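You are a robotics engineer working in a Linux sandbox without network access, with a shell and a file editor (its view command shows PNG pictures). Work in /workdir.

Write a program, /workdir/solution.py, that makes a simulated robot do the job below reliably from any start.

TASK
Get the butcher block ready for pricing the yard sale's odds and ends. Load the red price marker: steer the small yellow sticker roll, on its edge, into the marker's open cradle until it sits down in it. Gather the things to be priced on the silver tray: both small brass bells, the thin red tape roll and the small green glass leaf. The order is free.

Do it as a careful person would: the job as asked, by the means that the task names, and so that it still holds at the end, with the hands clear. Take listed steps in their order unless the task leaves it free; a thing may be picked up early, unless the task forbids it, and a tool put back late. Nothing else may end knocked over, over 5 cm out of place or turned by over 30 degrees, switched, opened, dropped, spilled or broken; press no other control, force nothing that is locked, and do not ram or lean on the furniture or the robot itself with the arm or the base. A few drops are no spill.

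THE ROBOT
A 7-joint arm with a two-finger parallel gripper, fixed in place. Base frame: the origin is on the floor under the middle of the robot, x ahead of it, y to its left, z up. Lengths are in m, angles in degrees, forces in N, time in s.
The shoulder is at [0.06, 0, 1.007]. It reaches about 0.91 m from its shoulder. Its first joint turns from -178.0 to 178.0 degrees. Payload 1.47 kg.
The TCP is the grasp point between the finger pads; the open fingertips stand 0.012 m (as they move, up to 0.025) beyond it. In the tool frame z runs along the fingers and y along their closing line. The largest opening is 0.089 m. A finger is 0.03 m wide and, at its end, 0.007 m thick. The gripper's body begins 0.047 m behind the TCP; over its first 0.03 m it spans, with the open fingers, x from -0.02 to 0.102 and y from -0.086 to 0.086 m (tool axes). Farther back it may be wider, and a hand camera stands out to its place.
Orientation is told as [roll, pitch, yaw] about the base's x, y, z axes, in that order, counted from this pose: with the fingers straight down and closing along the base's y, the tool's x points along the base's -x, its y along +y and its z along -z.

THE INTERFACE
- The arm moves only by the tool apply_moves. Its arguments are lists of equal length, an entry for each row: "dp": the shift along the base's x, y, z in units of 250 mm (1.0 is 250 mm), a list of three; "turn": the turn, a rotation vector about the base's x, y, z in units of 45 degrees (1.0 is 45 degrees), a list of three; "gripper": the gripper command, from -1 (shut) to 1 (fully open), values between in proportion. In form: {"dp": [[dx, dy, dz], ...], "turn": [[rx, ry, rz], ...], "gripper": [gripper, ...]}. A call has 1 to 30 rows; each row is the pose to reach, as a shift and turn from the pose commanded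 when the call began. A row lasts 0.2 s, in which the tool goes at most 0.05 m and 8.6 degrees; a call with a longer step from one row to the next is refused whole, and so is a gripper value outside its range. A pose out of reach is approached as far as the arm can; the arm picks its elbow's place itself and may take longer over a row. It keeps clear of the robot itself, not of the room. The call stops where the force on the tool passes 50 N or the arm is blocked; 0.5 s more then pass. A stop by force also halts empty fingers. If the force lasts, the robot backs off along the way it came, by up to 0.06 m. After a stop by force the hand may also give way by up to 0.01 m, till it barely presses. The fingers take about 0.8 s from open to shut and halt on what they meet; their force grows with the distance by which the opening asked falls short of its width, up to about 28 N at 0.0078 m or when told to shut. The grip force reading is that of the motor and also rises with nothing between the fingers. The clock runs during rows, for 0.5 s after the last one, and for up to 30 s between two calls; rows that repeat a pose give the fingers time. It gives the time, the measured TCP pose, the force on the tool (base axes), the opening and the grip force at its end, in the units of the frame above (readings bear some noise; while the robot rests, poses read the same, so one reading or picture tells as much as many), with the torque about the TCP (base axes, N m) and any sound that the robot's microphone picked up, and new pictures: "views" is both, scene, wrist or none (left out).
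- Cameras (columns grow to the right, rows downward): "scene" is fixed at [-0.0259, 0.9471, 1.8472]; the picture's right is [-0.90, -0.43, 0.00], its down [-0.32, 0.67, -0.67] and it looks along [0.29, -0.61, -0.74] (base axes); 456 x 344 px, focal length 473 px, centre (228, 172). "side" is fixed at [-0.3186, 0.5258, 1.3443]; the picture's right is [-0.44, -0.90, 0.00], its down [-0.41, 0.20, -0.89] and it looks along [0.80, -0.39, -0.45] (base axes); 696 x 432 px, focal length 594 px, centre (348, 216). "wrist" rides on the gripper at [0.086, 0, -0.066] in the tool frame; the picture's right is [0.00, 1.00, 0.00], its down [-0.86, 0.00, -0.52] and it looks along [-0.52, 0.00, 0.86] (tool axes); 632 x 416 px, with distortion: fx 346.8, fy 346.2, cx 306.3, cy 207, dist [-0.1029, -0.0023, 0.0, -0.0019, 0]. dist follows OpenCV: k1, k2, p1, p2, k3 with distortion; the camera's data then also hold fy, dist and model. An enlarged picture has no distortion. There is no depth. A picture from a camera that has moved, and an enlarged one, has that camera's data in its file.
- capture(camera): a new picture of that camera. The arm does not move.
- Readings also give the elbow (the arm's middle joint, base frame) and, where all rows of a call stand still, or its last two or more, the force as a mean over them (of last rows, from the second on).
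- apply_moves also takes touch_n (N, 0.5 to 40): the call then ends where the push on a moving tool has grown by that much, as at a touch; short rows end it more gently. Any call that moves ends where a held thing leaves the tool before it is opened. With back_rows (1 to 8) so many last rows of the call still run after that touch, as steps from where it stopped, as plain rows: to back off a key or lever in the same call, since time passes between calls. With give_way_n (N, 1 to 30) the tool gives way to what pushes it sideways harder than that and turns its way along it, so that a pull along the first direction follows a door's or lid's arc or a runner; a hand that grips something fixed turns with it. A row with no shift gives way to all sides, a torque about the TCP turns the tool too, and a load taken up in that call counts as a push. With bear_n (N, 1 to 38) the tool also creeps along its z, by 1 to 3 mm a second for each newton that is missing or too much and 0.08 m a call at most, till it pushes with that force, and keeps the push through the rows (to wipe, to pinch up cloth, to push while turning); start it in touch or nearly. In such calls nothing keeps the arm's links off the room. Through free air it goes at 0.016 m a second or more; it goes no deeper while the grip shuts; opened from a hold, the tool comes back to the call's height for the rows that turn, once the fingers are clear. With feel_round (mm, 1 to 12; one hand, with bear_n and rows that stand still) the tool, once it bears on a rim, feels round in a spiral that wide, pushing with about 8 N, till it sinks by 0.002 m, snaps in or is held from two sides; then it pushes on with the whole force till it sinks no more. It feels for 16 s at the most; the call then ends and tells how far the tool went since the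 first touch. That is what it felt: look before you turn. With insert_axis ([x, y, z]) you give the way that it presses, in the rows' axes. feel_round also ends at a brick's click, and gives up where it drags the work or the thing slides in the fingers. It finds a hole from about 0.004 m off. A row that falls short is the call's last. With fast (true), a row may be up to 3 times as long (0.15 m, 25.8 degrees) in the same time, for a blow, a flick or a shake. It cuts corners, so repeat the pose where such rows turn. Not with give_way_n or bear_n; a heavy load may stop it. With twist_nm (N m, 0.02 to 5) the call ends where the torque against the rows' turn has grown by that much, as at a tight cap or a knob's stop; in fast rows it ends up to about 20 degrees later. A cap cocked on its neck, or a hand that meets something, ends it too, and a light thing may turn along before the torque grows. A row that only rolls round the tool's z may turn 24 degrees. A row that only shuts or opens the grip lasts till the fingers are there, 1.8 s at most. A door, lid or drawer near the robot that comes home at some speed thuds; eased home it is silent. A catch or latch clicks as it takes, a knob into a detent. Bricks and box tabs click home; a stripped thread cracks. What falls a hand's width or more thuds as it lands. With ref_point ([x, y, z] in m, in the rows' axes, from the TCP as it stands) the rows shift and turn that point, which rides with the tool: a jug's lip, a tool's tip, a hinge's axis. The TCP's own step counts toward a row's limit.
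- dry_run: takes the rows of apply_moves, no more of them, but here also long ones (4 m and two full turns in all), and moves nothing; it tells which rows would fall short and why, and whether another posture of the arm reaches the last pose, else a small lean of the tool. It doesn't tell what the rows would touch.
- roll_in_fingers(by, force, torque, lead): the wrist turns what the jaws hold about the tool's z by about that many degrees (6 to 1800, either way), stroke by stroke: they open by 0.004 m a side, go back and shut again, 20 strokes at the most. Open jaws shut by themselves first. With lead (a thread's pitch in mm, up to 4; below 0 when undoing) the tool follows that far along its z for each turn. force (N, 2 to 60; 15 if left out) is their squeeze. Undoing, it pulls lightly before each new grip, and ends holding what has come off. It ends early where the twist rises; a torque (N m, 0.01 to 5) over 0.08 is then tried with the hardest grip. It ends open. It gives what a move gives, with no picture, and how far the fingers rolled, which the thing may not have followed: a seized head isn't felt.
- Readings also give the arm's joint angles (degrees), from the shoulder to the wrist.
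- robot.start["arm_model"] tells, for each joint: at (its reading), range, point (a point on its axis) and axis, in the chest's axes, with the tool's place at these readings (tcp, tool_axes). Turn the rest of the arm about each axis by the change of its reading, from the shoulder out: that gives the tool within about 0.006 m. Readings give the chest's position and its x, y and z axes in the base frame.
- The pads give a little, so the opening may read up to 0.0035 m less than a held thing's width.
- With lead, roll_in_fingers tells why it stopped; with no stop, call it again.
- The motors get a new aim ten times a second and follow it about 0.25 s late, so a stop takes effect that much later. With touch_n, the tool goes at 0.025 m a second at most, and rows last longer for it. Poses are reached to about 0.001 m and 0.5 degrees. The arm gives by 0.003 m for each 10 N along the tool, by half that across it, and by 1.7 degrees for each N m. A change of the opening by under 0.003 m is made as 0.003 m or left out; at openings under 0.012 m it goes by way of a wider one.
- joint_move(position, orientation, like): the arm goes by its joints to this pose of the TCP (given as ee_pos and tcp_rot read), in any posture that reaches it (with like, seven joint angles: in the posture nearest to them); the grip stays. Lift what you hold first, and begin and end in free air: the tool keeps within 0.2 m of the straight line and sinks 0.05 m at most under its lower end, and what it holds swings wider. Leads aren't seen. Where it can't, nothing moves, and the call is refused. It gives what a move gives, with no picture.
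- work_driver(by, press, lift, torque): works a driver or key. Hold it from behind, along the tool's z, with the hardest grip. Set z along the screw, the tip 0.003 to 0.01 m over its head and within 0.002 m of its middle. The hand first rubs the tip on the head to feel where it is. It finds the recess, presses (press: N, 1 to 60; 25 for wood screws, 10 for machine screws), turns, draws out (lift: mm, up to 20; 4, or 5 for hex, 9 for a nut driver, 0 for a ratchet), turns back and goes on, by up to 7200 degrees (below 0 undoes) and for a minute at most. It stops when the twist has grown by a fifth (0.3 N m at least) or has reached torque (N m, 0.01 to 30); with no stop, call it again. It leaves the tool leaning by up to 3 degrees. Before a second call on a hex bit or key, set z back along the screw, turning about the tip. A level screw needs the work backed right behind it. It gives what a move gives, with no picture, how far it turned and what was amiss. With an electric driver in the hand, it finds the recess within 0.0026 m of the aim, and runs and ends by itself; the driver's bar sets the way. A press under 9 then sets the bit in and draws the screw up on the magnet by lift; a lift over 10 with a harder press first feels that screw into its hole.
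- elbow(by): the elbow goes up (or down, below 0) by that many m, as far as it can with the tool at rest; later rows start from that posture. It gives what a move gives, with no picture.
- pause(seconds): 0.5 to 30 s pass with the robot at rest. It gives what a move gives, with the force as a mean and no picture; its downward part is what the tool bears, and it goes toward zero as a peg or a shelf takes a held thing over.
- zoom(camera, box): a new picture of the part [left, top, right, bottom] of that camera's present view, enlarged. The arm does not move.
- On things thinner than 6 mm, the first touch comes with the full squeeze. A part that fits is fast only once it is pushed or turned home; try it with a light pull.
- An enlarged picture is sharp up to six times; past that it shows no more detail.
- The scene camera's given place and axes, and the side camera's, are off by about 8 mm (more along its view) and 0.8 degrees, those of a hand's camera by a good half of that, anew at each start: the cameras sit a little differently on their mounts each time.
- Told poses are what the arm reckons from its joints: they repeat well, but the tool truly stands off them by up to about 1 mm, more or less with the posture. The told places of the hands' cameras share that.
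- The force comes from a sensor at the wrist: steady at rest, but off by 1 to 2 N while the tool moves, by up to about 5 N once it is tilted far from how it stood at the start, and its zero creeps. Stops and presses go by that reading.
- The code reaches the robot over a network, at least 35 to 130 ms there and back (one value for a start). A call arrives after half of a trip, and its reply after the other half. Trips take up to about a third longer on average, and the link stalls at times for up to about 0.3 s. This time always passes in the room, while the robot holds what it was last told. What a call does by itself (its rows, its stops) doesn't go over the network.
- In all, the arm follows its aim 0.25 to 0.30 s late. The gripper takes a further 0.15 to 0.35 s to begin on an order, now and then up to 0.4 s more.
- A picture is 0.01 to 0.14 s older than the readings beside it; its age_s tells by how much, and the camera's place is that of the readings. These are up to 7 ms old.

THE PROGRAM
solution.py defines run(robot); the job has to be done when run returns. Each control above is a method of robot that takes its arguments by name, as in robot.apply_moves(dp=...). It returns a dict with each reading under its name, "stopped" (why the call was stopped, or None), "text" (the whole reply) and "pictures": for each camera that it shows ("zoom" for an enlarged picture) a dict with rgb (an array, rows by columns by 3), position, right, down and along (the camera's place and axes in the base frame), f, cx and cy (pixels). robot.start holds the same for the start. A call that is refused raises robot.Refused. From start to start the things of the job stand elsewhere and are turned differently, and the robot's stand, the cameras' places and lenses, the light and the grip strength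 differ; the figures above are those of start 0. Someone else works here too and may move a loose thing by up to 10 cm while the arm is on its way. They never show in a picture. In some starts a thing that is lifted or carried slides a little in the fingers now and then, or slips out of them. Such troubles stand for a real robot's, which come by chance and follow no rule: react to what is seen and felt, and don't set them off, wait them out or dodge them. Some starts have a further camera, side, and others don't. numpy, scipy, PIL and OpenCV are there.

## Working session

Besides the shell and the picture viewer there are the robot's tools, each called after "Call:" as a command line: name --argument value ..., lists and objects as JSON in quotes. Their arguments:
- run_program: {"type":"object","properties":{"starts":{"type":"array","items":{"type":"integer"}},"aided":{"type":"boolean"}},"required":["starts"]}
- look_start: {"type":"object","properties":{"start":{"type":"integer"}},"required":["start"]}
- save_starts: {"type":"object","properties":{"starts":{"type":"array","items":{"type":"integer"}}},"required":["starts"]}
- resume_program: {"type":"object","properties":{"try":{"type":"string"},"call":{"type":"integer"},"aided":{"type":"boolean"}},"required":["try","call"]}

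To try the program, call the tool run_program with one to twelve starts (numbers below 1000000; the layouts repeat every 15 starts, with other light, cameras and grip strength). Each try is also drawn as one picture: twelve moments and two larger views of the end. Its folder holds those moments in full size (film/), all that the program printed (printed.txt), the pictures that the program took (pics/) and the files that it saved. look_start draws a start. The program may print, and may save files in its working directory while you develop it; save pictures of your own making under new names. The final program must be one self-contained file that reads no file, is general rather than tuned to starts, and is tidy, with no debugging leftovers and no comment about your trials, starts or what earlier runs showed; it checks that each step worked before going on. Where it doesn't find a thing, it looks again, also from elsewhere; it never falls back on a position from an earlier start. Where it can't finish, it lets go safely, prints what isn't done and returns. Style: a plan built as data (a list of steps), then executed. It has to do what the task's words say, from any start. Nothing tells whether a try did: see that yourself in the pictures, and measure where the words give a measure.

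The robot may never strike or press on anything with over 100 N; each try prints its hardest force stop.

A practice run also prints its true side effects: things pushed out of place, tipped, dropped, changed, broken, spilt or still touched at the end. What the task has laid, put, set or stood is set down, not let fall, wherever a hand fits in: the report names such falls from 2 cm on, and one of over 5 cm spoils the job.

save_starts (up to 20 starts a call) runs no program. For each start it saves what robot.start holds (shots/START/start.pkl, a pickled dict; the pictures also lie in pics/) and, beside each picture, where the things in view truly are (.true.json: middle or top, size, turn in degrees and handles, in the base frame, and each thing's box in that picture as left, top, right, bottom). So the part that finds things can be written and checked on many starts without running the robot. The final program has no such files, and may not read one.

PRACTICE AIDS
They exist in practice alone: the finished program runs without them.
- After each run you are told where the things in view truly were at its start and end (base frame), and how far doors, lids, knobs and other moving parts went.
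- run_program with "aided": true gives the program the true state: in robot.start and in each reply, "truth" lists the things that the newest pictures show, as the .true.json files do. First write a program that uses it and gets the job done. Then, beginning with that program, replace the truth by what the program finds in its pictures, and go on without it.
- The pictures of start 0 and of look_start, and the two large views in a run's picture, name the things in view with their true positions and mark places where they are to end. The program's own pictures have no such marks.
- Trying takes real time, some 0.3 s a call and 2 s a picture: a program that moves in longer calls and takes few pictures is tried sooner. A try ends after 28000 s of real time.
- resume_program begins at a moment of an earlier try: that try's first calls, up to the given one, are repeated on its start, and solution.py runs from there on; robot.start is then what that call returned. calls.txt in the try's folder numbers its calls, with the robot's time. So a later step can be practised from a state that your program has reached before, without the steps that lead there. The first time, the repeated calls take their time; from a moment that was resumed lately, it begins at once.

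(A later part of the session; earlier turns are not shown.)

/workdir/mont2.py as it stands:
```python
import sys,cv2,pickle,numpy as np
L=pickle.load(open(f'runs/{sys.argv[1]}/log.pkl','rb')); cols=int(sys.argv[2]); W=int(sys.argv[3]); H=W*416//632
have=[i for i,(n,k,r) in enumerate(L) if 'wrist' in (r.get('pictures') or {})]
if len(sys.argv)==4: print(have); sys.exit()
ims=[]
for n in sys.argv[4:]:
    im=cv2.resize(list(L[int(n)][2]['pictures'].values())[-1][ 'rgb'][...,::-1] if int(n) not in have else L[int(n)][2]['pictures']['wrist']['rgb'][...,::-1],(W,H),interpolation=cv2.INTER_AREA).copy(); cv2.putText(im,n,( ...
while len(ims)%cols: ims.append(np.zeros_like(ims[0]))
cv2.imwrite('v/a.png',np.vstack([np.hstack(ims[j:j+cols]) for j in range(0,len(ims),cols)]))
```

Call:
run_program --starts '[91,93,94,96,97,98,100,102]'

```text
start 91: the program ran to its end; ended at 583 s after 269 calls; force stops 0; side effects: suncatcher leaf tipped; tape was dropped, not set down; suncatcher leaf was dropped, not set down; chime was dropped, not set down; electrical tape roll was let fall 14 cm into its place; picture: runs/021_start91/film.png
truly, at the start (base frame, m): price sticker roll middle [0.39, 0.26, 0.833], turned 0.0 degrees; price marker cradle top [0.28, 0.229, 0.854], turned 0.0 degrees; electrical tape roll middle [0.347, 0.001, 0.895], turned 0.0 degrees; silver tray middle [0.36, 0.41, 0.811], turned 0.0 degrees; small brass bell middle [0.533, 0.381, 0.819], turned 164.0 degrees; small brass bell middle [0.65, 0.115, 0.819], turned 14.0 degrees; leaf suncatcher middle [0.725, -0.065, 0.812], turned 30.0 degrees; wavy table lamp middle [0.528, 0.176, 1.14], turned 0.0 degrees; price marker plunger middle [0.28, 0.16, 0.901], slid to -0.0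 (shut 0.0, open 0.014); price marker middle [0.28, 0.172, 0.842], turned 0.0 degrees; price dial middle [0.22, 0.18, 0.847], turned to 0.0 degrees (shut 0.0, open 140.0)
truly, at the end (base frame, m): price sticker roll middle [0.28, 0.232, 0.883], turned 0.0 degrees; price marker cradle top [0.28, 0.229, 0.854], turned 0.0 degrees; electrical tape roll middle [0.392, 0.151, 0.811], turned 70.0 degrees; silver tray middle [0.36, 0.41, 0.811], turned 0.0 degrees; small brass bell middle [0.432, 0.454, 0.824], turned -167.0 degrees; small brass bell middle [0.4, 0.168, 0.817], turned 153.0 degrees; leaf suncatcher middle [0.34, 0.001, 0.825], turned 132.0 degrees; price marker plunger middle [0.28, 0.16, 0.901], slid to -0.0 (shut 0.0, open 0.014); price dial middle [0.22, 0.18, 0.847], turned to 0.0 degrees (shut 0.0, open 140.0); price marker middle [0.28, 0.172, 0.842], turned 0.0 degrees; wavy table lamp middle [0.528, 0.176, 1.14], turned 0.0 degrees
truly, parts that move: price marker plunger slides from 0 (shut) to 14 (open) mm: -0 at the start, -0 to -0 on the way, -0 at the end; price dial turns from 0 (shut) to 140 (open) degrees: 0 at the start, 0 to 0 on the way, 0 at the end
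y to the place
#102 TEST DROP red tape roll at [0.3687 0.0416 0.9638]
#104 LOST red tape roll [0.369  0.0414 0.9638]
#104 red tape roll: the red tape roll is no longer in the fingers
#117 red tape roll: the fingers met something 28 mm short of their grip on the red tape roll
#124 red tape roll: the fingers met something 28 mm short of their grip on the red tape roll
#132 red tape roll: the fingers met something 28 mm short of their grip on the red tape roll
#140 red tape roll: the fingers met something 28 mm short of their grip on the red tape roll
#147 red tape roll: the fingers met something 28 mm short of their grip on the red tape roll
#167 TEST DROP glass leaf at [0.3638 0.0029 0.9351]
#169 LOST glass leaf [0.3639 0.0029 0.9351]
#169 glass leaf: the glass leaf is no longer in the fingers
#203 looking round: there is no free way to the place
#208 glass leaf: the glass leaf is nowhere to be seen
#225 second bell: there is no free way to the place
#226 second bell: there is no free way to the place
#227 second bell: there is no free way to the place
#228 second bell: there is no free way to the place
#229 second bell: there is no free way to the place
#230 second bell: there is no free way to the place
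#231 red tape roll: there is no free way to the place
#232 red tape roll: there is no free way to the place
#233 red tape roll: there is no free way to the place
#234 red tape roll: there is no free way to the place
#235 red tape roll: there is no free way to the place
#236 red tape roll: there is no free way to the place
#236 glass leaf: the glass leaf is nowhere to be seen
#248 second bell: there is no free way to the place
#249 second bell: there is no free way to the place
#250 second bell: there is no free way to the place
#251 second bell: there is no free way to the place
#252 second bell: there is no free way to the place
#253 second bell: there is no free way to the place
#254 red tape roll: there is no free way to the place
#255 red tape roll: there is no free way to the place
#256 red tape roll: there is no free way to the place
#257 red tape roll: there is no free way to the place
#258 red tape roll: there is no free way to the place
#259 red tape roll: there is no free way to the place
#259 glass leaf: the glass leaf is nowhere to be seen
#269 not done: the second bell has not been seen to rest in the tray
#269 not done: the red tape roll has not been seen to rest in the tray
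#269 not done: the glass leaf has not been seen to rest in the tray

start 93: the program ran to its end; ended at 476 s after 241 calls; force stops 0; side effects: none; picture: runs/021_start93/film.png
truly, at the start (base frame, m): price sticker roll middle [0.44, 0.31, 0.833], turned 0.0 degrees; price marker cradle top [0.33, 0.279, 0.854], turned 0.0 degrees; electrical tape roll middle [0.397, 0.051, 0.895], turned 0.0 degrees; silver tray middle [0.382, 0.487, 0.811], turned 5.0 degrees; small brass bell middle [0.569, 0.458, 0.819], turned 115.0 degrees; small brass bell middle [0.7, 0.165, 0.819], turned 14.0 degrees; leaf suncatcher middle [0.775, -0.015, 0.812], turned 30.0 degrees; wavy table lamp middle [0.578, 0.226, 1.14], turned 0.0 degrees; price marker plunger middle [0.33, 0.21, 0.901], slid to -0.0 (shut 0.0, open 0.014); price marker middle [0.33, 0.222, 0.842], turned 0.0 degrees; price dial middle [0.27, 0.23, 0.847], turned to 0.0 degrees (shut 0.0, open 140.0); packing tape roll middle [0.395, 0.056, 0.865], turned 40.0 degrees; masking tape roll middle [0.393, 0.054, 0.823], turned 0.0 degrees; hanging rod middle [0.6, 0.128, 0.809], turned 3.0 degrees; clock box middle [0.699, 0.341, 0.862], turned 62.0 degrees
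truly, at the end (base frame, m): price sticker roll middle [0.33, 0.28, 0.883], turned 0.0 degrees; price marker cradle top [0.33, 0.279, 0.854], turned 0.0 degrees; electrical tape roll middle [0.332, 0.483, 0.816], turned -32.0 degrees; silver tray middle [0.382, 0.487, 0.811], turned 5.0 degrees; small brass bell middle [0.44, 0.535, 0.824], turned 135.0 degrees; small brass bell middle [0.401, 0.524, 0.824], turned -97.0 degrees; leaf suncatcher middle [0.437, 0.462, 0.812], turned 63.0 degrees; price marker plunger middle [0.33, 0.21, 0.901], slid to -0.0 (shut 0.0, open 0.014); price dial middle [0.27, 0.23, 0.847], turned to 0.0 degrees (shut 0.0, open 140.0); price marker middle [0.33, 0.222, 0.842], turned 0.0 degrees; wavy table lamp middle [0.578, 0.226, 1.14], turned 0.0 degrees
truly, parts that move: price marker plunger slides from 0 (shut) to 14 (open) mm: -0 at the start, -0 to -0 on the way, -0 at the end; price dial turns from 0 (shut) to 140 (open) degrees: 0 at the start, 0 to 0 on the way, 0 at the end
#32 TEST DROP sticker roll at [0.4391 0.3026 0.8412]
#34 LOST sticker roll [0.4392 0.3027 0.8404]
#34 sticker roll: the sticker roll is no longer in the fingers
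#91 TEST DROP second bell at [0.7023 0.1582 0.8382]
#93 LOST second bell [0.7026 0.1581 0.8387]
#93 second bell: the second bell is no longer in the fingers
#105 second bell: the fingers met something 9 mm short of their grip on the second bell
#141 TEST DROP red tape roll at [0.3958 0.0507 0.932 ]
#143 LOST red tape roll [0.3959 0.0507 0.932 ]
#143 red tape roll: the red tape roll is no longer in the fingers
#186 TEST DROP glass leaf at [0.5556 0.0453 0.8829]
#188 LOST glass leaf [0.5555 0.0451 0.8828]
#188 glass leaf: the glass leaf is no longer in the fingers
#200 glass leaf: the fingers met something 4 mm short of their grip on the glass leaf
#207 #207 stopped in row 2: the held thing left the tool; the commanded pose is now the measured one
#209 glass leaf: the fingers shut to 39 mm on the glass leaf
#241 done: the marker is loaded and the things to be priced are on the tray

start 94: the program ran to its end; ended at 811 s after 387 calls; force stops 0; side effects: suncatcher leaf tipped; tape on the floor; tape was dropped, not set down; suncatcher leaf was dropped, not set down; picture: runs/021_start94/film.png
truly, at the start (base frame, m): price sticker roll middle [0.39, 0.31, 0.833], turned 0.0 degrees; price marker cradle top [0.28, 0.279, 0.854], turned 0.0 degrees; electrical tape roll middle [0.347, 0.051, 0.895], turned 0.0 degrees; silver tray middle [0.36, 0.46, 0.811], turned 0.0 degrees; small brass bell middle [0.534, 0.452, 0.819], turned 6.0 degrees; small brass bell middle [0.65, 0.165, 0.819], turned 14.0 degrees; leaf suncatcher middle [0.725, -0.015, 0.812], turned 30.0 degrees; wavy table lamp middle [0.528, 0.226, 1.14], turned 0.0 degrees; price marker plunger middle [0.28, 0.21, 0.901], slid to -0.0 (shut 0.0, open 0.014); packing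 tape roll middle [0.345, 0.056, 0.865], turned 40.0 degrees; masking tape roll middle [0.343, 0.054, 0.823], turned 0.0 degrees; price marker middle [0.28, 0.222, 0.842], turned 0.0 degrees; price dial middle [0.22, 0.23, 0.847], turned to 0.0 degrees (shut 0.0, open 140.0); hanging rod middle [0.55, 0.128, 0.809], turned 3.0 degrees; bird suncatcher middle [0.597, 0.057, 0.812], turned 20.0 degrees; stained glass panel middle [0.575, 0.042, 0.807], turned -4.0 degrees
truly, at the end (base frame, m): price sticker roll middle [0.281, 0.276, 0.883], turned 0.0 degrees; price marker cradle top [0.28, 0.279, 0.854], turned 0.0 degrees; electrical tape roll middle [0.042, 0.412, 0.006], turned -2.0 degrees; silver tray middle [0.36, 0.46, 0.811], turned 0.0 degrees; small brass bell middle [0.296, 0.348, 0.819], turned 151.0 degrees; small brass bell middle [0.431, 0.505, 0.824], turned 1.0 degrees; leaf suncatcher middle [0.467, 0.082, 0.807], turned 113.0 degrees; price marker plunger middle [0.28, 0.21, 0.901], slid to -0.0 (shut 0.0, open 0.014); wavy table lamp middle [0.528, 0.226, 1.14], turned 0.0 degrees; price dial middle [0.22, 0.23, 0.847], turned to 0.0 degrees (shut 0.0, open 140.0); price marker middle [0.28, 0.222, 0.842], turned 0.0 degrees
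truly, parts that move: price marker plunger slides from 0 (shut) to 14 (open) mm: -0 at the start, -0 to -0 on the way, -0 at the end; price dial turns from 0 (shut) to 140 (open) degrees: 0 at the start, 0 to 0 on the way, 0 at the end
#86 TEST DROP second bell at [0.2937 0.3663 0.8349]
#88 LOST second bell [0.2936 0.3663 0.8349]
#88 second bell: the second bell is no longer in the fingers
#104 TEST DROP red tape roll at [0.2505 0.3954 0.9234]
#106 LOST red tape roll [0.2505 0.3954 0.9234]
#106 red tape roll: the red tape roll is no longer in the fingers
#139 red tape roll: the red tape roll is nowhere to be seen
#158 TEST DROP glass leaf at [0.4215 0.0486 0.9353]
#160 LOST glass leaf [0.4217 0.0486 0.9353]
#160 glass leaf: the glass leaf is no longer in the fingers
#180 glass leaf: the fingers shut to 41 mm on the glass leaf
#189 glass leaf: the fingers shut to 40 mm on the glass leaf
#198 glass leaf: the fingers shut to 39 mm on the glass leaf
#210 glass leaf: the fingers shut to 40 mm on the glass leaf
#217 #217 stopped in row 2: the held thing left the tool; the commanded pose is now the measured one
#219 glass leaf: the fingers shut to 39 mm on the glass leaf
#233 red tape roll: the red tape roll is nowhere to be seen
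#248 glass leaf: the fingers shut to 40 mm on the glass leaf
#257 glass leaf: the fingers shut to 40 mm on the glass leaf
#266 glass leaf: the fingers shut to 40 mm on the glass leaf
#275 glass leaf: the fingers shut to 41 mm on the glass leaf
#284 glass leaf: the fingers shut to 40 mm on the glass leaf
#298 glass leaf: the fingers shut to 40 mm on the glass leaf
#311 red tape roll: the red tape roll is nowhere to be seen
#324 LOST glass leaf [0.4666 0.0649 0.8659]
#324 glass leaf: the glass leaf is no longer in the fingers
#337 glass leaf: the fingers shut to 42 mm on the glass leaf
#346 glass leaf: the fingers shut to 40 mm on the glass leaf
#356 glass leaf: the fingers shut to 40 mm on the glass leaf
#365 glass leaf: the fingers shut to 39 mm on the glass leaf
#374 glass leaf: the fingers shut to 40 mm on the glass leaf
#387 not done: the red tape roll has not been seen to rest in the tray
#387 not done: the glass leaf has not been seen to rest in the tray

start 96: the program ran to its end; ended at 268 s after 111 calls; force stops 1, the hardest at 71 N; side effects: wavy lamp tipped; clock box tipped; pricer on the floor; sticker roll on the floor; tape was pushed out of place; clock box was pushed out of place; picture: runs/021_start96/film.png
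truly, at the start (base frame, m): price sticker roll middle [0.56, 0.01, 0.833], turned -90.0 degrees; price marker cradle top [0.529, 0.12, 0.854], turned -90.0 degrees; electrical tape roll middle [0.302, 0.053, 0.895], turned -90.0 degrees; silver tray middle [0.71, 0.04, 0.811], turned -90.0 degrees; small brass bell middle [0.746, -0.341, 0.819], turned 121.0 degrees; small brass bell middle [0.415, -0.25, 0.819], turned -76.0 degrees; leaf suncatcher middle [0.235, -0.325, 0.812], turned -60.0 degrees; price marker plunger middle [0.46, 0.12, 0.901], slid to -0.0 (shut 0.0, open 0.014); price dial middle [0.48, 0.18, 0.847], turned to 0.0 degrees (shut 0.0, open 140.0); price marker middle [0.472, 0.12, 0.842], turned -90.0 degrees; packing tape roll middle [0.306, 0.055, 0.865], turned -50.0 degrees; masking tape roll middle [0.304, 0.057, 0.823], turned -90.0 degrees; wavy table lamp middle [0.476, -0.128, 1.14], turned -90.0 degrees
truly, at the end (base frame, m): price sticker roll middle [0.584, 0.741, 0.029], turned 0.0 degrees; price marker cradle top [0.083, 0.422, 0.049], turned 0.0 degrees; electrical tape roll middle [0.241, 0.034, 0.895], turned -75.0 degrees; silver tray middle [0.69, 0.131, 0.811], turned -128.0 degrees; small brass bell middle [0.746, -0.34, 0.819], turned 121.0 degrees; small brass bell middle [0.415, -0.25, 0.819], turned -76.0 degrees; leaf suncatcher middle [0.235, -0.325, 0.812], turned -60.0 degrees; wavy table lamp middle [0.472, 0.033, 0.883], turned 63.0 degrees; clock box middle [0.563, -0.012, 0.855], turned 11.0 degrees
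truly, parts that move: price marker plunger slides from 0 (shut) to 14 (open) mm: -0 at the start, -0 to -0 on the way, -0 at the end; price dial turns from 0 (shut) to 140 (open) degrees: 0 at the start, 0 to 0 on the way, 0 at the end; wavy lamp switch turns from 0 (shut) to 50 (open) degrees: 0 at the start, 0 to 0 on the way, 0 at the end
#36 looking round: there is no free way to the place
#36 looking round: there is no free way to the place
#41 LOST sticker roll [0.5596 0.0098 0.805 ]
#53 #53 the force on the tool passed its limit at 71 N (the readings are from after the stop); the commanded pose is now the measured one
#53 looking round: a move was stopped (the force on the tool passed its limit at 71 N (the readings are from after the stop); the commanded pose is now the measured one)
#67 looking round: there is no free way to the place
#67 looking round: there is no free way to the place
#68 looking round: there is no free way to the place
#68 looking round: there is no free way to the place
#69 looking round: there is no free way to the place
#69 looking round: there is no free way to the place
#70 sticker roll: the sticker roll is nowhere to be seen
#111 first bell: the tray is nowhere to be seen
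#111 second bell: the tray is nowhere to be seen
#111 red tape roll: the tray is nowhere to be seen
#111 glass leaf: the tray is nowhere to be seen
#111 sticker roll: the sticker roll is nowhere to be seen
#111 first bell: the tray is nowhere to be seen
#111 second bell: the tray is nowhere to be seen
#111 red tape roll: the tray is nowhere to be seen
#111 glass leaf: the tray is nowhere to be seen
#111 sticker roll: the sticker roll is nowhere to be seen
#111 first bell: the tray is nowhere to be seen
#111 second bell: the tray is nowhere to be seen
#111 red tape roll: the tray is nowhere to be seen
#111 glass leaf: the tray is nowhere to be seen
#111 not done: the sticker roll has not been seen to rest in the price marker
#111 not done: the first bell has not been seen to rest in the tray
#111 not done: the second bell has not been seen to rest in the tray
#111 not done: the red tape roll has not been seen to rest in the tray
#111 not done: the glass leaf has not been seen to rest in the tray

start 97: the program ran to its end; ended at 559 s after 238 calls; force stops 0; side effects: suncatcher leaf broken; tape was dropped, not set down; suncatcher leaf was dropped, not set down; electrical tape roll was let fall 5 cm into its place; picture: runs/021_start97/film.png
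truly, at the start (base frame, m): price sticker roll middle [0.39, 0.26, 0.833], turned 0.0 degrees; price marker cradle top [0.28, 0.229, 0.854], turned 0.0 degrees; electrical tape roll middle [0.347, 0.001, 0.895], turned 0.0 degrees; silver tray middle [0.36, 0.41, 0.811], turned 0.0 degrees; small brass bell middle [0.55, 0.471, 0.819], turned -44.0 degrees; small brass bell middle [0.65, 0.115, 0.819], turned 14.0 degrees; leaf suncatcher middle [0.725, -0.065, 0.812], turned 30.0 degrees; wavy table lamp middle [0.528, 0.176, 1.14], turned 0.0 degrees; price marker plunger middle [0.28, 0.16, 0.901], slid to -0.0 (shut 0.0, open 0.014); price marker middle [0.28, 0.172, 0.842], turned 0.0 degrees; price dial middle [0.22, 0.18, 0.847], turned to 0.0 degrees (shut 0.0, open 140.0); packing tape roll middle [0.345, 0.006, 0.865], turned 40.0 degrees; masking tape roll middle [0.343, 0.004, 0.823], turned 0.0 degrees; hanging rod middle [0.55, 0.078, 0.809], turned 3.0 degrees; clock box middle [0.649, 0.291, 0.862], turned 62.0 degrees
truly, at the end (base frame, m): price sticker roll middle [0.28, 0.232, 0.883], turned 0.0 degrees; price marker cradle top [0.28, 0.229, 0.854], turned 0.0 degrees; electrical tape roll middle [0.298, 0.37, 0.816], turned 154.0 degrees; silver tray middle [0.349, 0.355, 0.811], turned 0.0 degrees; small brass bell middle [0.403, 0.392, 0.824], turned 149.0 degrees; small brass bell middle [0.369, 0.4, 0.824], turned -2.0 degrees; leaf suncatcher middle [11.5, 9.9, -60.002], turned 4.0 degrees; price marker plunger middle [0.28, 0.16, 0.901], slid to -0.0 (shut 0.0, open 0.014); price dial middle [0.22, 0.18, 0.847], turned to 0.0 degrees (shut 0.0, open 140.0); price marker middle [0.28, 0.172, 0.842], turned 0.0 degrees; wavy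 table lamp middle [0.528, 0.176, 1.14], turned 0.0 degrees
truly, parts that move: price marker plunger slides from 0 (shut) to 14 (open) mm: -0 at the start, -0 to -0 on the way, -0 at the end; price dial turns from 0 (shut) to 140 (open) degrees: 0 at the start, 0 to 0 on the way, 0 at the end
#56 TEST DROP first bell at [0.4284 0.4532 0.8747]
#58 LOST first bell [0.4284 0.4532 0.8747]
#58 first bell: the first bell is no longer in the fingers
#85 LOST tray [0.3588 0.4105 0.805 ]
#115 TEST DROP red tape roll at [0.2991 0.3575 0.8748]
#117 LOST red tape roll [0.2992 0.3574 0.875 ]
#117 red tape roll: the red tape roll is no longer in the fingers
#138 TEST DROP glass leaf at [ 0.6603 -0.0825  0.9053]
#140 LOST glass leaf [ 0.6603 -0.0824  0.9052]
#140 glass leaf: the glass leaf is no longer in the fingers
#166 looking round: there is no free way to the place
#166 looking round: there is no free way to the place
#167 glass leaf: the glass leaf is nowhere to be seen
#210 second bell: the way in is too tight
#218 glass leaf: the glass leaf is nowhere to be seen
#228 glass leaf: the glass leaf is nowhere to be seen
#238 not done: the glass leaf has not been seen to rest in the tray

start 98: the program ran to its end; ended at 615 s after 267 calls; force stops 0; side effects: chime on the floor; chime was dropped, not set down; chime was dropped, not set down; picture: runs/021_start98/film.png
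truly, at the start (base frame, m): price sticker roll middle [0.39, 0.21, 0.833], turned 0.0 degrees; price marker cradle top [0.28, 0.179, 0.854], turned 0.0 degrees; electrical tape roll middle [0.347, -0.049, 0.895], turned 0.0 degrees; silver tray middle [0.36, 0.36, 0.811], turned 0.0 degrees; small brass bell middle [0.585, 0.431, 0.819], turned 55.0 degrees; small brass bell middle [0.65, 0.065, 0.819], turned 14.0 degrees; leaf suncatcher middle [0.725, -0.115, 0.812], turned 30.0 degrees; price marker plunger middle [0.28, 0.11, 0.901], slid to -0.0 (shut 0.0, open 0.014); wavy table lamp middle [0.528, 0.126, 1.14], turned 0.0 degrees; price marker middle [0.28, 0.122, 0.842], turned 0.0 degrees; price dial middle [0.22, 0.13, 0.847], turned to 0.0 degrees (shut 0.0, open 140.0); packing tape roll middle [0.345, -0.044, 0.865], turned 40.0 degrees; masking tape roll middle [0.343, -0.046, 0.823], turned 0.0 degrees; hanging rod middle [0.55, 0.028, 0.809], turned 3.0 degrees; clock box middle [0.649, 0.241, 0.862], turned 62.0 degrees; bird suncatcher middle [0.597, -0.043, 0.812], turned 20.0 degrees
truly, at the end (base frame, m): price sticker roll middle [0.281, 0.178, 0.883], turned 0.0 degrees; price marker cradle top [0.28, 0.179, 0.854], turned 0.0 degrees; electrical tape roll middle [0.31, 0.361, 0.816], turned 50.0 degrees; silver tray middle [0.36, 0.36, 0.811], turned 0.0 degrees; small brass bell middle [0.438, 0.406, 0.822], turned 104.0 degrees; small brass bell middle [0.787, -0.587, 0.012], turned 25.0 degrees; leaf suncatcher middle [0.409, 0.336, 0.812], turned -45.0 degrees; wavy table lamp middle [0.528, 0.126, 1.14], turned 0.0 degrees; clock box middle [0.649, 0.241, 0.862], turned 62.0 degrees; price marker plunger middle [0.28, 0.11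, 0.901], slid to -0.0 (shut 0.0, open 0.014); price marker middle [0.28, 0.122, 0.842], turned 0.0 degrees
truly, parts that move: price marker plunger slides from 0 (shut) to 14 (open) mm: -0 at the start, -0 to -0 on the way, -0 at the end; price dial turns from 0 (shut) to 140 (open) degrees: 0 at the start, 0 to 0 on the way, 0 at the end
#31 TEST DROP sticker roll at [0.391  0.2038 0.841 ]
#33 LOST sticker roll [0.3911 0.2039 0.8411]
#33 sticker roll: the sticker roll is no longer in the fingers
#72 TEST DROP first bell at [ 0.5174 -0.1237  0.8984]
#74 LOST first bell [ 0.5175 -0.1238  0.8982]
#74 first bell: the first bell is no longer in the fingers
#106 first bell: the first bell is nowhere to be seen
#122 TEST DROP second bell at [0.4167 0.3891 0.876 ]
#124 LOST second bell [0.4167 0.3892 0.8759]
#124 second bell: the second bell is no longer in the fingers
#153 second bell: the second bell is nowhere to be seen
#163 TEST DROP red tape roll at [0.3524 0.0214 0.9195]
#165 LOST red tape roll [0.3524 0.0213 0.9195]
#165 red tape roll: the red tape roll is no longer in the fingers
#204 TEST DROP glass leaf at [ 0.6968 -0.0968  0.8421]
#206 LOST glass leaf [ 0.6969 -0.0967  0.8427]
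#206 glass leaf: the glass leaf is no longer in the fingers
#245 first bell: the first bell is nowhere to be seen
#245 second bell: the second bell is nowhere to be seen
#256 first bell: the first bell is nowhere to be seen
#256 second bell: the second bell is nowhere to be seen
#267 not done: the first bell has not been seen to rest in the tray
#267 not done: the second bell has not been seen to rest in the tray

start 100: the program ran to its end; ended at 594 s after 256 calls; force stops 0; side effects: tape on the floor; tape was dropped, not set down; picture: runs/021_start100/film.png
truly, at the start (base frame, m): price sticker roll middle [0.39, 0.21, 0.833], turned 0.0 degrees; price marker cradle top [0.28, 0.179, 0.854], turned 0.0 degrees; electrical tape roll middle [0.347, -0.049, 0.895], turned 0.0 degrees; silver tray middle [0.397, 0.384, 0.811], turned -7.0 degrees; small brass bell middle [0.588, 0.415, 0.819], turned -156.0 degrees; small brass bell middle [0.65, 0.065, 0.819], turned 14.0 degrees; leaf suncatcher middle [0.725, -0.115, 0.812], turned 30.0 degrees; price marker plunger middle [0.28, 0.11, 0.901], slid to -0.0 (shut 0.0, open 0.014); price dial middle [0.22, 0.13, 0.847], turned to 0.0 degrees (shut 0.0, open 140.0); price marker middle [0.28, 0.122, 0.842], turned 0.0 degrees; wavy table lamp middle [0.528, 0.126, 1.14], turned 0.0 degrees
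truly, at the end (base frame, m): price sticker roll middle [0.281, 0.182, 0.883], turned 0.0 degrees; price marker cradle top [0.28, 0.179, 0.854], turned 0.0 degrees; electrical tape roll middle [0.184, -0.612, 0.044], turned -113.0 degrees; silver tray middle [0.397, 0.384, 0.811], turned -7.0 degrees; small brass bell middle [0.374, 0.352, 0.824], turned -44.0 degrees; small brass bell middle [0.332, 0.347, 0.824], turned -3.0 degrees; leaf suncatcher middle [0.346, 0.422, 0.812], turned -51.0 degrees; price marker plunger middle [0.28, 0.11, 0.901], slid to -0.0 (shut 0.0, open 0.014); price dial middle [0.22, 0.13, 0.847], turned to 0.0 degrees (shut 0.0, open 140.0); price marker middle [0.28, 0.122, 0.842], turned 0.0 degrees; wavy table lamp middle [0.528, 0.126, 1.14], turned 0.0 degrees
truly, parts that move: price marker plunger slides from 0 (shut) to 14 (open) mm: -0 at the start, -0 to -0 on the way, -0 at the end; price dial turns from 0 (shut) to 140 (open) degrees: 0 at the start, 0 to 0 on the way, 0 at the end
#53 TEST DROP first bell at [0.654  0.0586 0.8386]
#55 LOST first bell [0.6541 0.0586 0.8385]
#55 first bell: the first bell is no longer in the fingers
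#95 TEST DROP second bell at [0.586  0.4138 0.8388]
#97 LOST second bell [0.5863 0.4134 0.8381]
#97 second bell: the second bell is no longer in the fingers
#140 TEST DROP red tape roll at [ 0.3265 -0.0912  0.9311]
#142 LOST red tape roll [ 0.3266 -0.0913  0.931 ]
#142 red tape roll: the red tape roll is no longer in the fingers
#199 red tape roll: the red tape roll is nowhere to be seen
#234 red tape roll: the red tape roll is nowhere to be seen
#245 red tape roll: the red tape roll is nowhere to be seen
#256 not done: the red tape roll has not been seen to rest in the tray

start 102: the program ran to its end; ended at 512 s after 226 calls; force stops 0; side effects: suncatcher leaf tipped; chime was dropped, not set down; suncatcher leaf was dropped, not set down; picture: runs/021_start102/film.png
truly, at the start (base frame, m): price sticker roll middle [0.39, 0.21, 0.833], turned 0.0 degrees; price marker cradle top [0.28, 0.179, 0.854], turned 0.0 degrees; electrical tape roll middle [0.347, -0.049, 0.895], turned 0.0 degrees; silver tray middle [0.36, 0.36, 0.811], turned 0.0 degrees; small brass bell middle [0.531, 0.358, 0.819], turned 96.0 degrees; small brass bell middle [0.65, 0.065, 0.819], turned 14.0 degrees; leaf suncatcher middle [0.725, -0.115, 0.812], turned 30.0 degrees; wavy table lamp middle [0.528, 0.126, 1.14], turned 0.0 degrees; price marker plunger middle [0.28, 0.11, 0.901], slid to -0.0 (shut 0.0, open 0.014); price marker middle [0.28, 0.122, 0.842], turned 0.0 degrees; price dial middle [0.22, 0.13, 0.847], turned to 0.0 degrees (shut 0.0, open 140.0); clock box middle [0.649, 0.241, 0.862], turned 62.0 degrees
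truly, at the end (base frame, m): price sticker roll middle [0.281, 0.182, 0.882], turned 0.0 degrees; price marker cradle top [0.28, 0.179, 0.854], turned 0.0 degrees; electrical tape roll middle [0.313, 0.363, 0.816], turned -3.0 degrees; silver tray middle [0.36, 0.36, 0.811], turned 0.0 degrees; small brass bell middle [0.431, 0.403, 0.824], turned 136.0 degrees; small brass bell middle [0.617, 0.064, 0.817], turned -30.0 degrees; leaf suncatcher middle [0.433, -0.086, 0.83], turned 126.0 degrees; price marker plunger middle [0.28, 0.11, 0.901], slid to -0.0 (shut 0.0, open 0.014); price dial middle [0.22, 0.13, 0.847], turned to 0.0 degrees (shut 0.0, open 140.0); price marker middle [0.28, 0.122, 0.842], turned 0.0 degrees; wavy table lamp middle [0.528, 0.126, 1.14], turned 0.0 degrees
truly, parts that move: price marker plunger slides from 0 (shut) to 14 (open) mm: -0 at the start, -0 to -0 on the way, -0 at the end; price dial turns from 0 (shut) to 140 (open) degrees: 0 at the start, 0 to 0 on the way, 0 at the end
#48 TEST DROP first bell at [0.5253 0.354  0.8383]
#50 LOST first bell [0.5255 0.3539 0.8383]
#50 first bell: the first bell is no longer in the fingers
#88 TEST DROP second bell at [ 0.628  -0.0079  0.8832]
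#90 LOST second bell [ 0.6285 -0.0076  0.8833]
#90 second bell: the second bell is no longer in the fingers
#94 second bell: there is no free way to the place
#95 second bell: there is no free way to the place
#96 second bell: there is no free way to the place
#97 second bell: there is no free way to the place
#98 second bell: there is no free way to the place
#136 TEST DROP glass leaf at [ 0.4664 -0.1215  0.9625]
#138 LOST glass leaf [ 0.4665 -0.1215  0.9627]
#138 glass leaf: the glass leaf is no longer in the fingers
#173 glass leaf: the glass leaf is nowhere to be seen
#193 second bell: there is no free way to the place
#194 second bell: there is no free way to the place
#195 second bell: there is no free way to the place
#196 second bell: there is no free way to the place
#197 second bell: there is no free way to the place
#198 second bell: there is no free way to the place
#198 glass leaf: the glass leaf is nowhere to be seen
#210 second bell: there is no free way to the place
#211 second bell: there is no free way to the place
#212 second bell: there is no free way to the place
#213 second bell: there is no free way to the place
#214 second bell: there is no free way to the place
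#215 second bell: there is no free way to the place
#215 glass leaf: the glass leaf is nowhere to be seen
#226 not done: the second bell has not been seen to rest in the tray
#226 not done: the glass leaf has not been seen to rest in the tray
```

```bash
cd /workdir && grep -v "^NOTE" runs/021_start96/spy.txt | head -60 | cut -c1-200; grep "^NOTE" runs/021_start96/spy.txt | head -70 | tail -32; python3 mont2.py 021_start96 3 400
```

```text
   #1 joint t3.5 [0.6252, 0.2928, 1.0423] [-0.1, -19.6, -15.0] F [0.7, -0.3, 0.0] w 0.0888 0.0 [34, 21, -3, 82, -15, 64, -128] dev 3.6  
   #3 joint t10.2 [0.5883, 0.2544, 1.0757] [14.4, -14.0, -76.5] F [-0.1, -0.4, 0.1] w 0.0888 0.0 [21, 13, 14, 87, -22, 72, -66] dev 1.1  
   #4 joint t12.6 [0.5372, 0.2565, 1.1031] [26.9, 8.3, -147.6] F [0.2, -0.5, 0.3] w 0.0888 0.0 [18, 8, 24, 91, -32, 80, 16] dev 4.0  
   #5 joint t15.1 [0.4902, 0.2542, 1.1362] [-0.3, 39.8, 134.8] F [0.6, -0.5, 0.3] w 0.0888 0.0 [24, 1, 25, 96, -40, 87, 98] dev 21.2  
   #7 joint t22.4 [0.4898, 0.1427, 1.0947] [13.5, 18.7, 157.8] F [0.4, 0.4, 0.4] w 0.0888 0.1 [16, -7, 13, 107, -22, 80, 57] dev 7.8  
   #8 joint t24.0 [0.4752, 0.0535, 1.0713] [3.4, 6.4, 173.4] F [0.7, -0.3, 0.3] w 0.0888 0.2 [-5, -17, 13, 118, -1, 73, 15] dev 0.5  
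   #9 joint t25.8 [0.4862, -0.0644, 1.0701] [-15.9, 12.9, -171.5] F [-0.2, -1.3, -0.2] w 0.0888 0.0 [-14, -14, -4, 117, 20, 73, -34] dev 2.0  the forearm leant on something, up to 26 N
   #10 joint t27.6 [0.5207, -0.1584, 1.1361] [0.1, 40.0, -134.8] F [0.2, -1.6, -0.5] w 0.0888 0.1 [-16, -8, -19, 107, 38, 76, -88] dev 1.6  heard: thud, thud
   #12 joint t35.0 [0.677, -0.1568, 1.0019] [-8.3, 29.5, -151.4] F [-0.2, -1.3, 0.3] w 0.0888 0.1 [-16, 23, -9, 88, 36, 63, -70] dev 1.0  
   #13 joint t36.4 [0.8324, -0.1049, 0.9977] [0.0, 39.7, -150.0] F [0.3, -1.9, -0.4] w 0.0888 0.1 [-14, 45, 0, 60, 35, 50, -61] dev 0.9  
   #15 joint t45.4 [0.6951, -0.148, 0.9877] [-21.8, 4.6, 143.6] F [0.5, -1.3, -0.4] w 0.0888 0.1 [-28, 28, 11, 82, 16, 61, 11] dev 1.6  
   #16 joint t47.6 [0.5317, -0.1749, 0.9727] [4.2, -0.7, 80.1] F [-0.1, -0.2, 0.1] w 0.0888 0.1 [-40, 10, 21, 104, -4, 71, 82] dev 5.2  
   #17 joint t49.0 [0.6072, -0.2293, 1.0251] [1.2, 1.5, 84.4] F [0.1, 0.3, -0.2] w 0.0888 0.0 [-30, 25, 10, 75, -6, 82, 76] dev 2.8  
   #18 joint t50.4 [0.6609, -0.2515, 1.0663] [0.2, 10.1, 90.0] F [0.5, 0.2, 0.6] w 0.0888 0.1 [-18, 39, -1, 47, -9, 91, 70] dev 1.6  
   #20 joint t60.8 [0.647, -0.2353, 1.0887] [-10.5, 12.3, 60.4] F [-0.3, 0.0, 0.7] w 0.0888 0.0 [1, 29, -27, 65, -1, 80, 96] dev 0.8  
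   #21 joint t62.2 [0.6028, -0.2618, 1.1171] [-17.9, -2.5, 27.5] F [0.1, -0.1, 0.4] w 0.0888 0.0 [19, 18, -51, 82, 7, 70, 123] dev 2.0  
   #22 joint t64.2 [0.5817, -0.2115, 1.051] [-9.1, -6.7, 7.3] F [-0.1, -0.2, 0.5] w 0.0888 0.0 [37, 17, -66, 96, 13, 66, 143] dev 0.8  
   #23 joint t65.6 [0.5456, -0.1645, 0.9864] [-0.1, -5.2, -14.9] F [0.2, -0.3, 0.1] w 0.0888 0.1 [55, 16, -80, 110, 19, 63, 163] dev 0.4  
   #25 joint t79.8 [0.5728, -0.1735, 0.9773] [-4.9, 3.5, 28.3] F [0.0, -0.1, 0.4] w 0.0888 0.2 [30, 19, -53, 100, 10, 67, 126] dev 1.3  
   #26 joint t81.5 [0.5974, -0.1906, 0.9662] [1.5, 7.7, 70.8] F [0.3, 0.2, 0.2] w 0.0888 0.2 [6, 23, -28, 90, 3, 71, 88] dev 0.5  
   #27 joint t83.0 [0.6175, -0.2202, 0.9761] [4.7, 3.0, 110.3] F [0.2, 0.1, 0.6] w 0.0888 0.1 [-17, 27, -4, 79, -4, 76, 51] dev 1.8  
   #28 joint t84.6 [0.6228, -0.2767, 1.0261] [-0.3, 3.5, 146.3] F [0.3, -0.3, 0.6] w 0.0888 0.1 [-42, 30, 23, 69, -12, 79, 14] dev 0.8  
   #29 joint t87.2 [0.8694, -0.1122, 0.998] [-8.9, 43.2, 171.2] F [0.3, -1.1, -0.7] w 0.0888 0.1 [-22, 48, 21, 65, -7, 27, -3] dev 1.1  
   #30 joint t88.5 [0.8767, -0.0195, 0.997] [-0.1, 40.1, -165.1] F [0.2, -1.9, -0.3] w 0.0888 0.1 [-15, 50, 21, 57, -3, 36, -20] dev 1.0  
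   #32 joint t103.3 [0.8937, -0.1932, 1.0011] [-24.3, -52.6, 22.7] F [0.6, -1.2, -1.0] w 0.0888 0.0 [-19, 53, 9, 61, 5, 10, 148] dev 5.9  
   #33 joint t105.5 [0.7745, -0.1809, 1.0597] [-16.8, -31.3, 26.1] F [0.3, -1.1, -0.6] w 0.0888 0.1 [-27, 29, 15, 78, -1, 39, 143] dev 2.0  
   #34 joint t106.8 [0.5909, -0.151, 1.0936] [-8.2, -9.8, 31.1] F [0.3, -0.6, 0.0] w 0.0888 0.1 [-30, 4, 14, 95, 0, 68, 133] dev 4.5  
   #35 joint t108.4 [0.3974, -0.0171, 1.13] [-0.1, 9.8, 44.9] F [-0.2, 0.1, 0.5] w 0.0888 0.1 [-22, -21, 19, 109, -1, 97, 130] dev 2.0  
PRINT looking round: there is no free way to the place
PRINT looking round: there is no free way to the place
   #38 apply t133.7 [0.3964, -0.0173, 1.1309] [0.0, 9.8, 44.9] F [0.0, 0.1, 0.4] w 0.0548 0.0 [-22, -21, 19, 109, -1, 98, 130]   mean force: [-0.08, 0.15, 0.4]
   #39 joint t135.5 [0.4818, -0.0065, 0.9916] [12.6, -9.0, 41.3] F [-0.3, -0.1, -0.1] w 0.0548 0.1 [-23, -8, 13, 121, 18, 71, 122] dev 1.5  
   #40 joint t136.7 [0.549, -0.0039, 0.9324] [0.1, -10.0, 52.7] F [0.0, -0.4, -0.5] w 0.0548 0.0 [-20, 2, 16, 122, 10, 51, 118] dev 4.8  
PRINT LOST sticker roll [0.5596 0.0098 0.805 ]
   #42 joint t140.5 [0.4772, 0.0302, 0.907] [4.2, 10.5, 92.7] F [9.1, -12.6, 15.7] w 0.0552 0.0 [-13, -2, 22, 129, -11, 59, 103] dev 3.9  
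   #43 joint t141.9 [0.527, 0.0649, 1.0666] [0.0, 39.8, 119.8] F [0.3, 0.3, -0.1] w 0.0548 0.0 [3, -8, 21, 117, -39, 71, 98] dev 1.2  
   #45 joint t144.8 [0.4567, -0.0429, 1.0392] [-3.0, 20.9, 85.5] F [0.4, 0.2, -0.3] w 0.0548 0.0 [-4, -17, 9, 124, -20, 73, 104] dev 1.9  
   #46 joint t146.1 [0.4406, -0.1098, 1.0963] [0.0, -5.2, 44.9] F [-0.2, -0.6, -0.2] w 0.0548 0.0 [-19, -18, 0, 114, 5, 81, 116] dev 0.2  
   #48 joint t151.4 [0.4819, 0.0609, 0.982] [0.1, 6.5, 173.6] F [0.2, -0.4, 0.3] w 0.0548 0.1 [-2, -14, 10, 130, 1, 57, 14] dev 4.5  
   #49 joint t153.4 [0.5025, 0.1562, 1.0564] [8.8, 3.5, -114.6] F [0.2, -0.7, 0.1] w 0.0548 0.0 [5, -9, 15, 114, -1, 66, -45] dev 4.2  
   #50 joint t155.4 [0.4905, 0.2154, 1.0957] [-0.1, -4.8, -44.8] F [0.0, -0.2, 0.6] w 0.0548 0.1 [12, 0, 17, 97, -5, 82, -106] dev 4.6  
   #52 joint t160.0 [0.4639, 0.0933, 0.9607] [1.6, 2.4, -126.1] F [2.1, -1.3, 3.5] w 0.0555 1.8 [-4, -13, 16, 132, 4, 58, -44] dev 0.5  
PRINT #53 the force on the tool passed its limit at 71 N (the readings are from after the stop); the commanded pose is now the measured one
   #53 joint t161.7 [0.4665, 0.0438, 0.9403] [-7.6, -7.1, -178.6] F [-1.0, 8.7, 3.5] w 0.0588 2.2 [-10, -5, 12, 126, 9, 66, -4] dev 11.3 the force on the tool passed its limit at 71 N (the readings ar
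PRINT looking round: a move was stopped (the force on the tool passed its limit at 71 N (the readings are from after the stop); the commanded pose is now the measured one)
   #54 joint t165.0 [0.4593, 0.1176, 0.9676] [2.9, 1.2, -99.9] F [0.1, -0.5, -0.2] w 0.0648 0.0 [4, -13, 11, 131, 3, 58, -66] dev 0.6  stops so far: 1, the hardest at 71 N
   #55 joint t166.7 [0.5162, 0.2329, 1.0314] [2.2, -9.5, -86.7] F [0.0, -0.4, 0.0] w 0.0648 0.0 [13, 9, 20, 96, -13, 79, -58] dev 5.2  stops so far: 1, the hardest at 71 N
   #56 joint t167.8 [0.5486, 0.2668, 1.0231] [0.4, -14.8, -86.9] F [0.0, -0.1, 0.0] w 0.0648 0.1 [19, 23, 21, 78, -20, 89, -53] dev 3.2  stops so far: 1, the hardest at 71 N
   #57 joint t169.1 [0.5735, 0.2917, 1.0014] [0.1, -19.9, -89.9] F [0.0, 0.6, 0.2] w 0.0648 0.0 [25, 36, 18, 62, -26, 97, -48] dev 2.2  stops so far: 1, the hardest at 71 N
   #59 joint t173.4 [0.5713, 0.3177, 0.9795] [1.6, 3.7, -137.3] F [0.1, -0.3, -0.1] w 0.0648 0.2 [13, 24, 24, 86, -12, 68, -4] dev 1.9  stops so far: 1, the hardest at 71 N
   #60 joint t175.1 [0.5651, 0.3043, 0.9684] [-18.7, 9.5, 165.1] F [0.2, -1.0, -0.2] w 0.0648 0.0 [-1, 12, 32, 112, 1, 39, 42] dev 0.8  stops so far: 1, the hardest at 71 N
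   #61 joint t176.5 [0.5971, 0.167, 0.9536] [-30.3, -3.1, 112.8] F [-0.1, -1.5, -0.3] w 0.0648 0.1 [-18, 3, 34, 128, 12, 20, 74] dev 3.5  stops so far: 1, the hardest at 71 N
   #62 joint t178.1 [0.5761, -0.0084, 0.9343] [-32.7, -20.1, 61.0] F [0.1, -0.5, -0.6] w 0.0648 0.1 [-40, -5, 42, 145, 24, 1, 105] dev 2.0  stops so far: 1, the hardest at 71 N
   #63 joint t179.4 [0.6665, -0.0389, 0.9744] [-23.4, -25.4, 62.0] F [0.6, -1.3, -0.7] w 0.0648 0.1 [-37, 10, 33, 118, 19, 23, 102] dev 2.7  stops so far: 1, the hardest at 71 N
   #64 joint t181.5 [0.7156, -0.1254, 0.9919] [-16.0, -26.2, 61.5] F [0.4, -1.4, -0.2] w 0.0648 0.0 [-39, 25, 28, 92, 14, 44, 98] dev 0.5  stops so far: 1, the hardest at 71 N
   #65 joint t182.7 [0.7272, -0.1212, 1.0008] [-8.2, -23.8, 68.9] F [0.0, -1.2, -0.3] w 0.0648 0.1 [-33, 35, 24, 71, 10, 65, 95] dev 0.6  stops so far: 1, the hardest at 71 N
   #66 joint t184.7 [0.7138, -0.1234, 1.0003] [0.1, -19.8, 74.9] F [-0.3, -1.0, -0.1] w 0.0648 0.1 [-29, 45, 23, 50, 4, 86, 92] dev 3.6  stops so far: 1, the hardest at 71 N
PRINT looking round: there is no free way to the place
PRINT looking round: there is no free way to the place
PRINT looking round: there is no free way to the place
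NOTE price marker [  0.5292   0.119    0.805  271.5677] 0.66/1.00 0.65/1.00
NOTE sticker roll [  0.5674   0.0014   0.805  -28.5502] 0.82/1.00
NOTE first bell [ 0.4092 -0.2572  0.805   0.    ] 0.58/1.00 0.69/1.00
NOTE lamp [0.7109 0.0628 0.805  0.    ] 
NOTE price marker [  0.5284   0.1195   0.805  271.7187] 0.65/1.00 0.70/1.00
NOTE sticker roll [  0.5666   0.0021   0.805  -28.5501] 0.82/1.00
NOTE first bell [ 0.4092 -0.2563  0.805   0.    ] 0.58/1.00 0.69/1.00
NOTE lamp [0.7109 0.0628 0.805  0.    ] 
NOTE carton [  0.5875  -0.2509   0.805  151.7634] 0.77/0.96
NOTE price marker [  0.5286   0.1188   0.805  270.776 ] 0.77/1.00 0.81/1.00
NOTE sticker roll [ 0.5575  0.0117  0.8134 88.7516] 0.86/1.00 0.86/1.00
NOTE first bell [ 0.4113 -0.2539  0.805   0.    ] 0.57/1.00 0.71/1.00
NOTE lamp [0.7109 0.0628 0.805  0.    ] 
NOTE carton [  0.591   -0.2516   0.805  151.3909] 0.65/0.82 0.68/0.96
NOTE price marker [  0.5294   0.1205   0.805  270.4623] 0.80/0.99 0.87/1.00
NOTE sticker roll [  0.5601   0.0092   0.805  -36.0094] 0.56/1.00 0.78/1.00
NOTE first bell [ 0.4134 -0.2499  0.805   0.    ] 0.53/1.00 0.65/1.00 0.74/1.00
NOTE lamp [0.7109 0.0628 0.805  0.    ] 
NOTE carton [  0.5905  -0.2516   0.805  151.3345] 0.67/0.82 0.70/0.96
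NOTE price marker [  0.5293   0.1201   0.805  270.3866] 0.81/1.00 0.87/1.00
NOTE sticker roll [  0.5601   0.0086   0.805  -35.9211] 0.56/1.00 0.78/1.00
NOTE first bell [ 0.4129 -0.2504  0.805   0.    ] 0.53/1.00 0.63/1.00 0.73/0.98
NOTE lamp [0.7109 0.0628 0.805  0.    ] 
NOTE carton [  0.5911  -0.2516   0.805  151.4116] 0.64/0.82 0.68/0.96 0.81/0.50
NOTE price marker [  0.5295   0.1205   0.805  270.3335] 0.81/0.99 0.87/1.00
NOTE sticker roll [  0.56     0.0093   0.805  142.2649] 0.56/1.00 0.77/1.00
NOTE first bell [ 0.4135 -0.2497  0.805   0.    ] 0.54/1.00 0.66/1.00 0.75/1.00
NOTE lamp [0.7109 0.0628 0.805  0.    ] 
NOTE carton [  0.5915  -0.2517   0.805  151.3286] 0.64/0.82 0.67/0.96 0.81/0.50 0.82/0.50
NOTE price marker [  0.5293   0.1205   0.805  270.1515] 0.79/0.99 0.87/1.00
NOTE sticker roll [  0.5596   0.0098   0.805  142.8482] 0.56/1.00 0.77/1.00
NOTE first bell [ 0.4133 -0.2494  0.805   0.    ] 0.53/1.00 0.66/1.00 0.75/1.00
[0, 2, 6, 11, 14, 19, 24, 31, 36, 37, 41, 44, 47, 51, 58, 67, 68, 69, 70, 72, 77, 83, 91, 94, 100, 103, 111]
```

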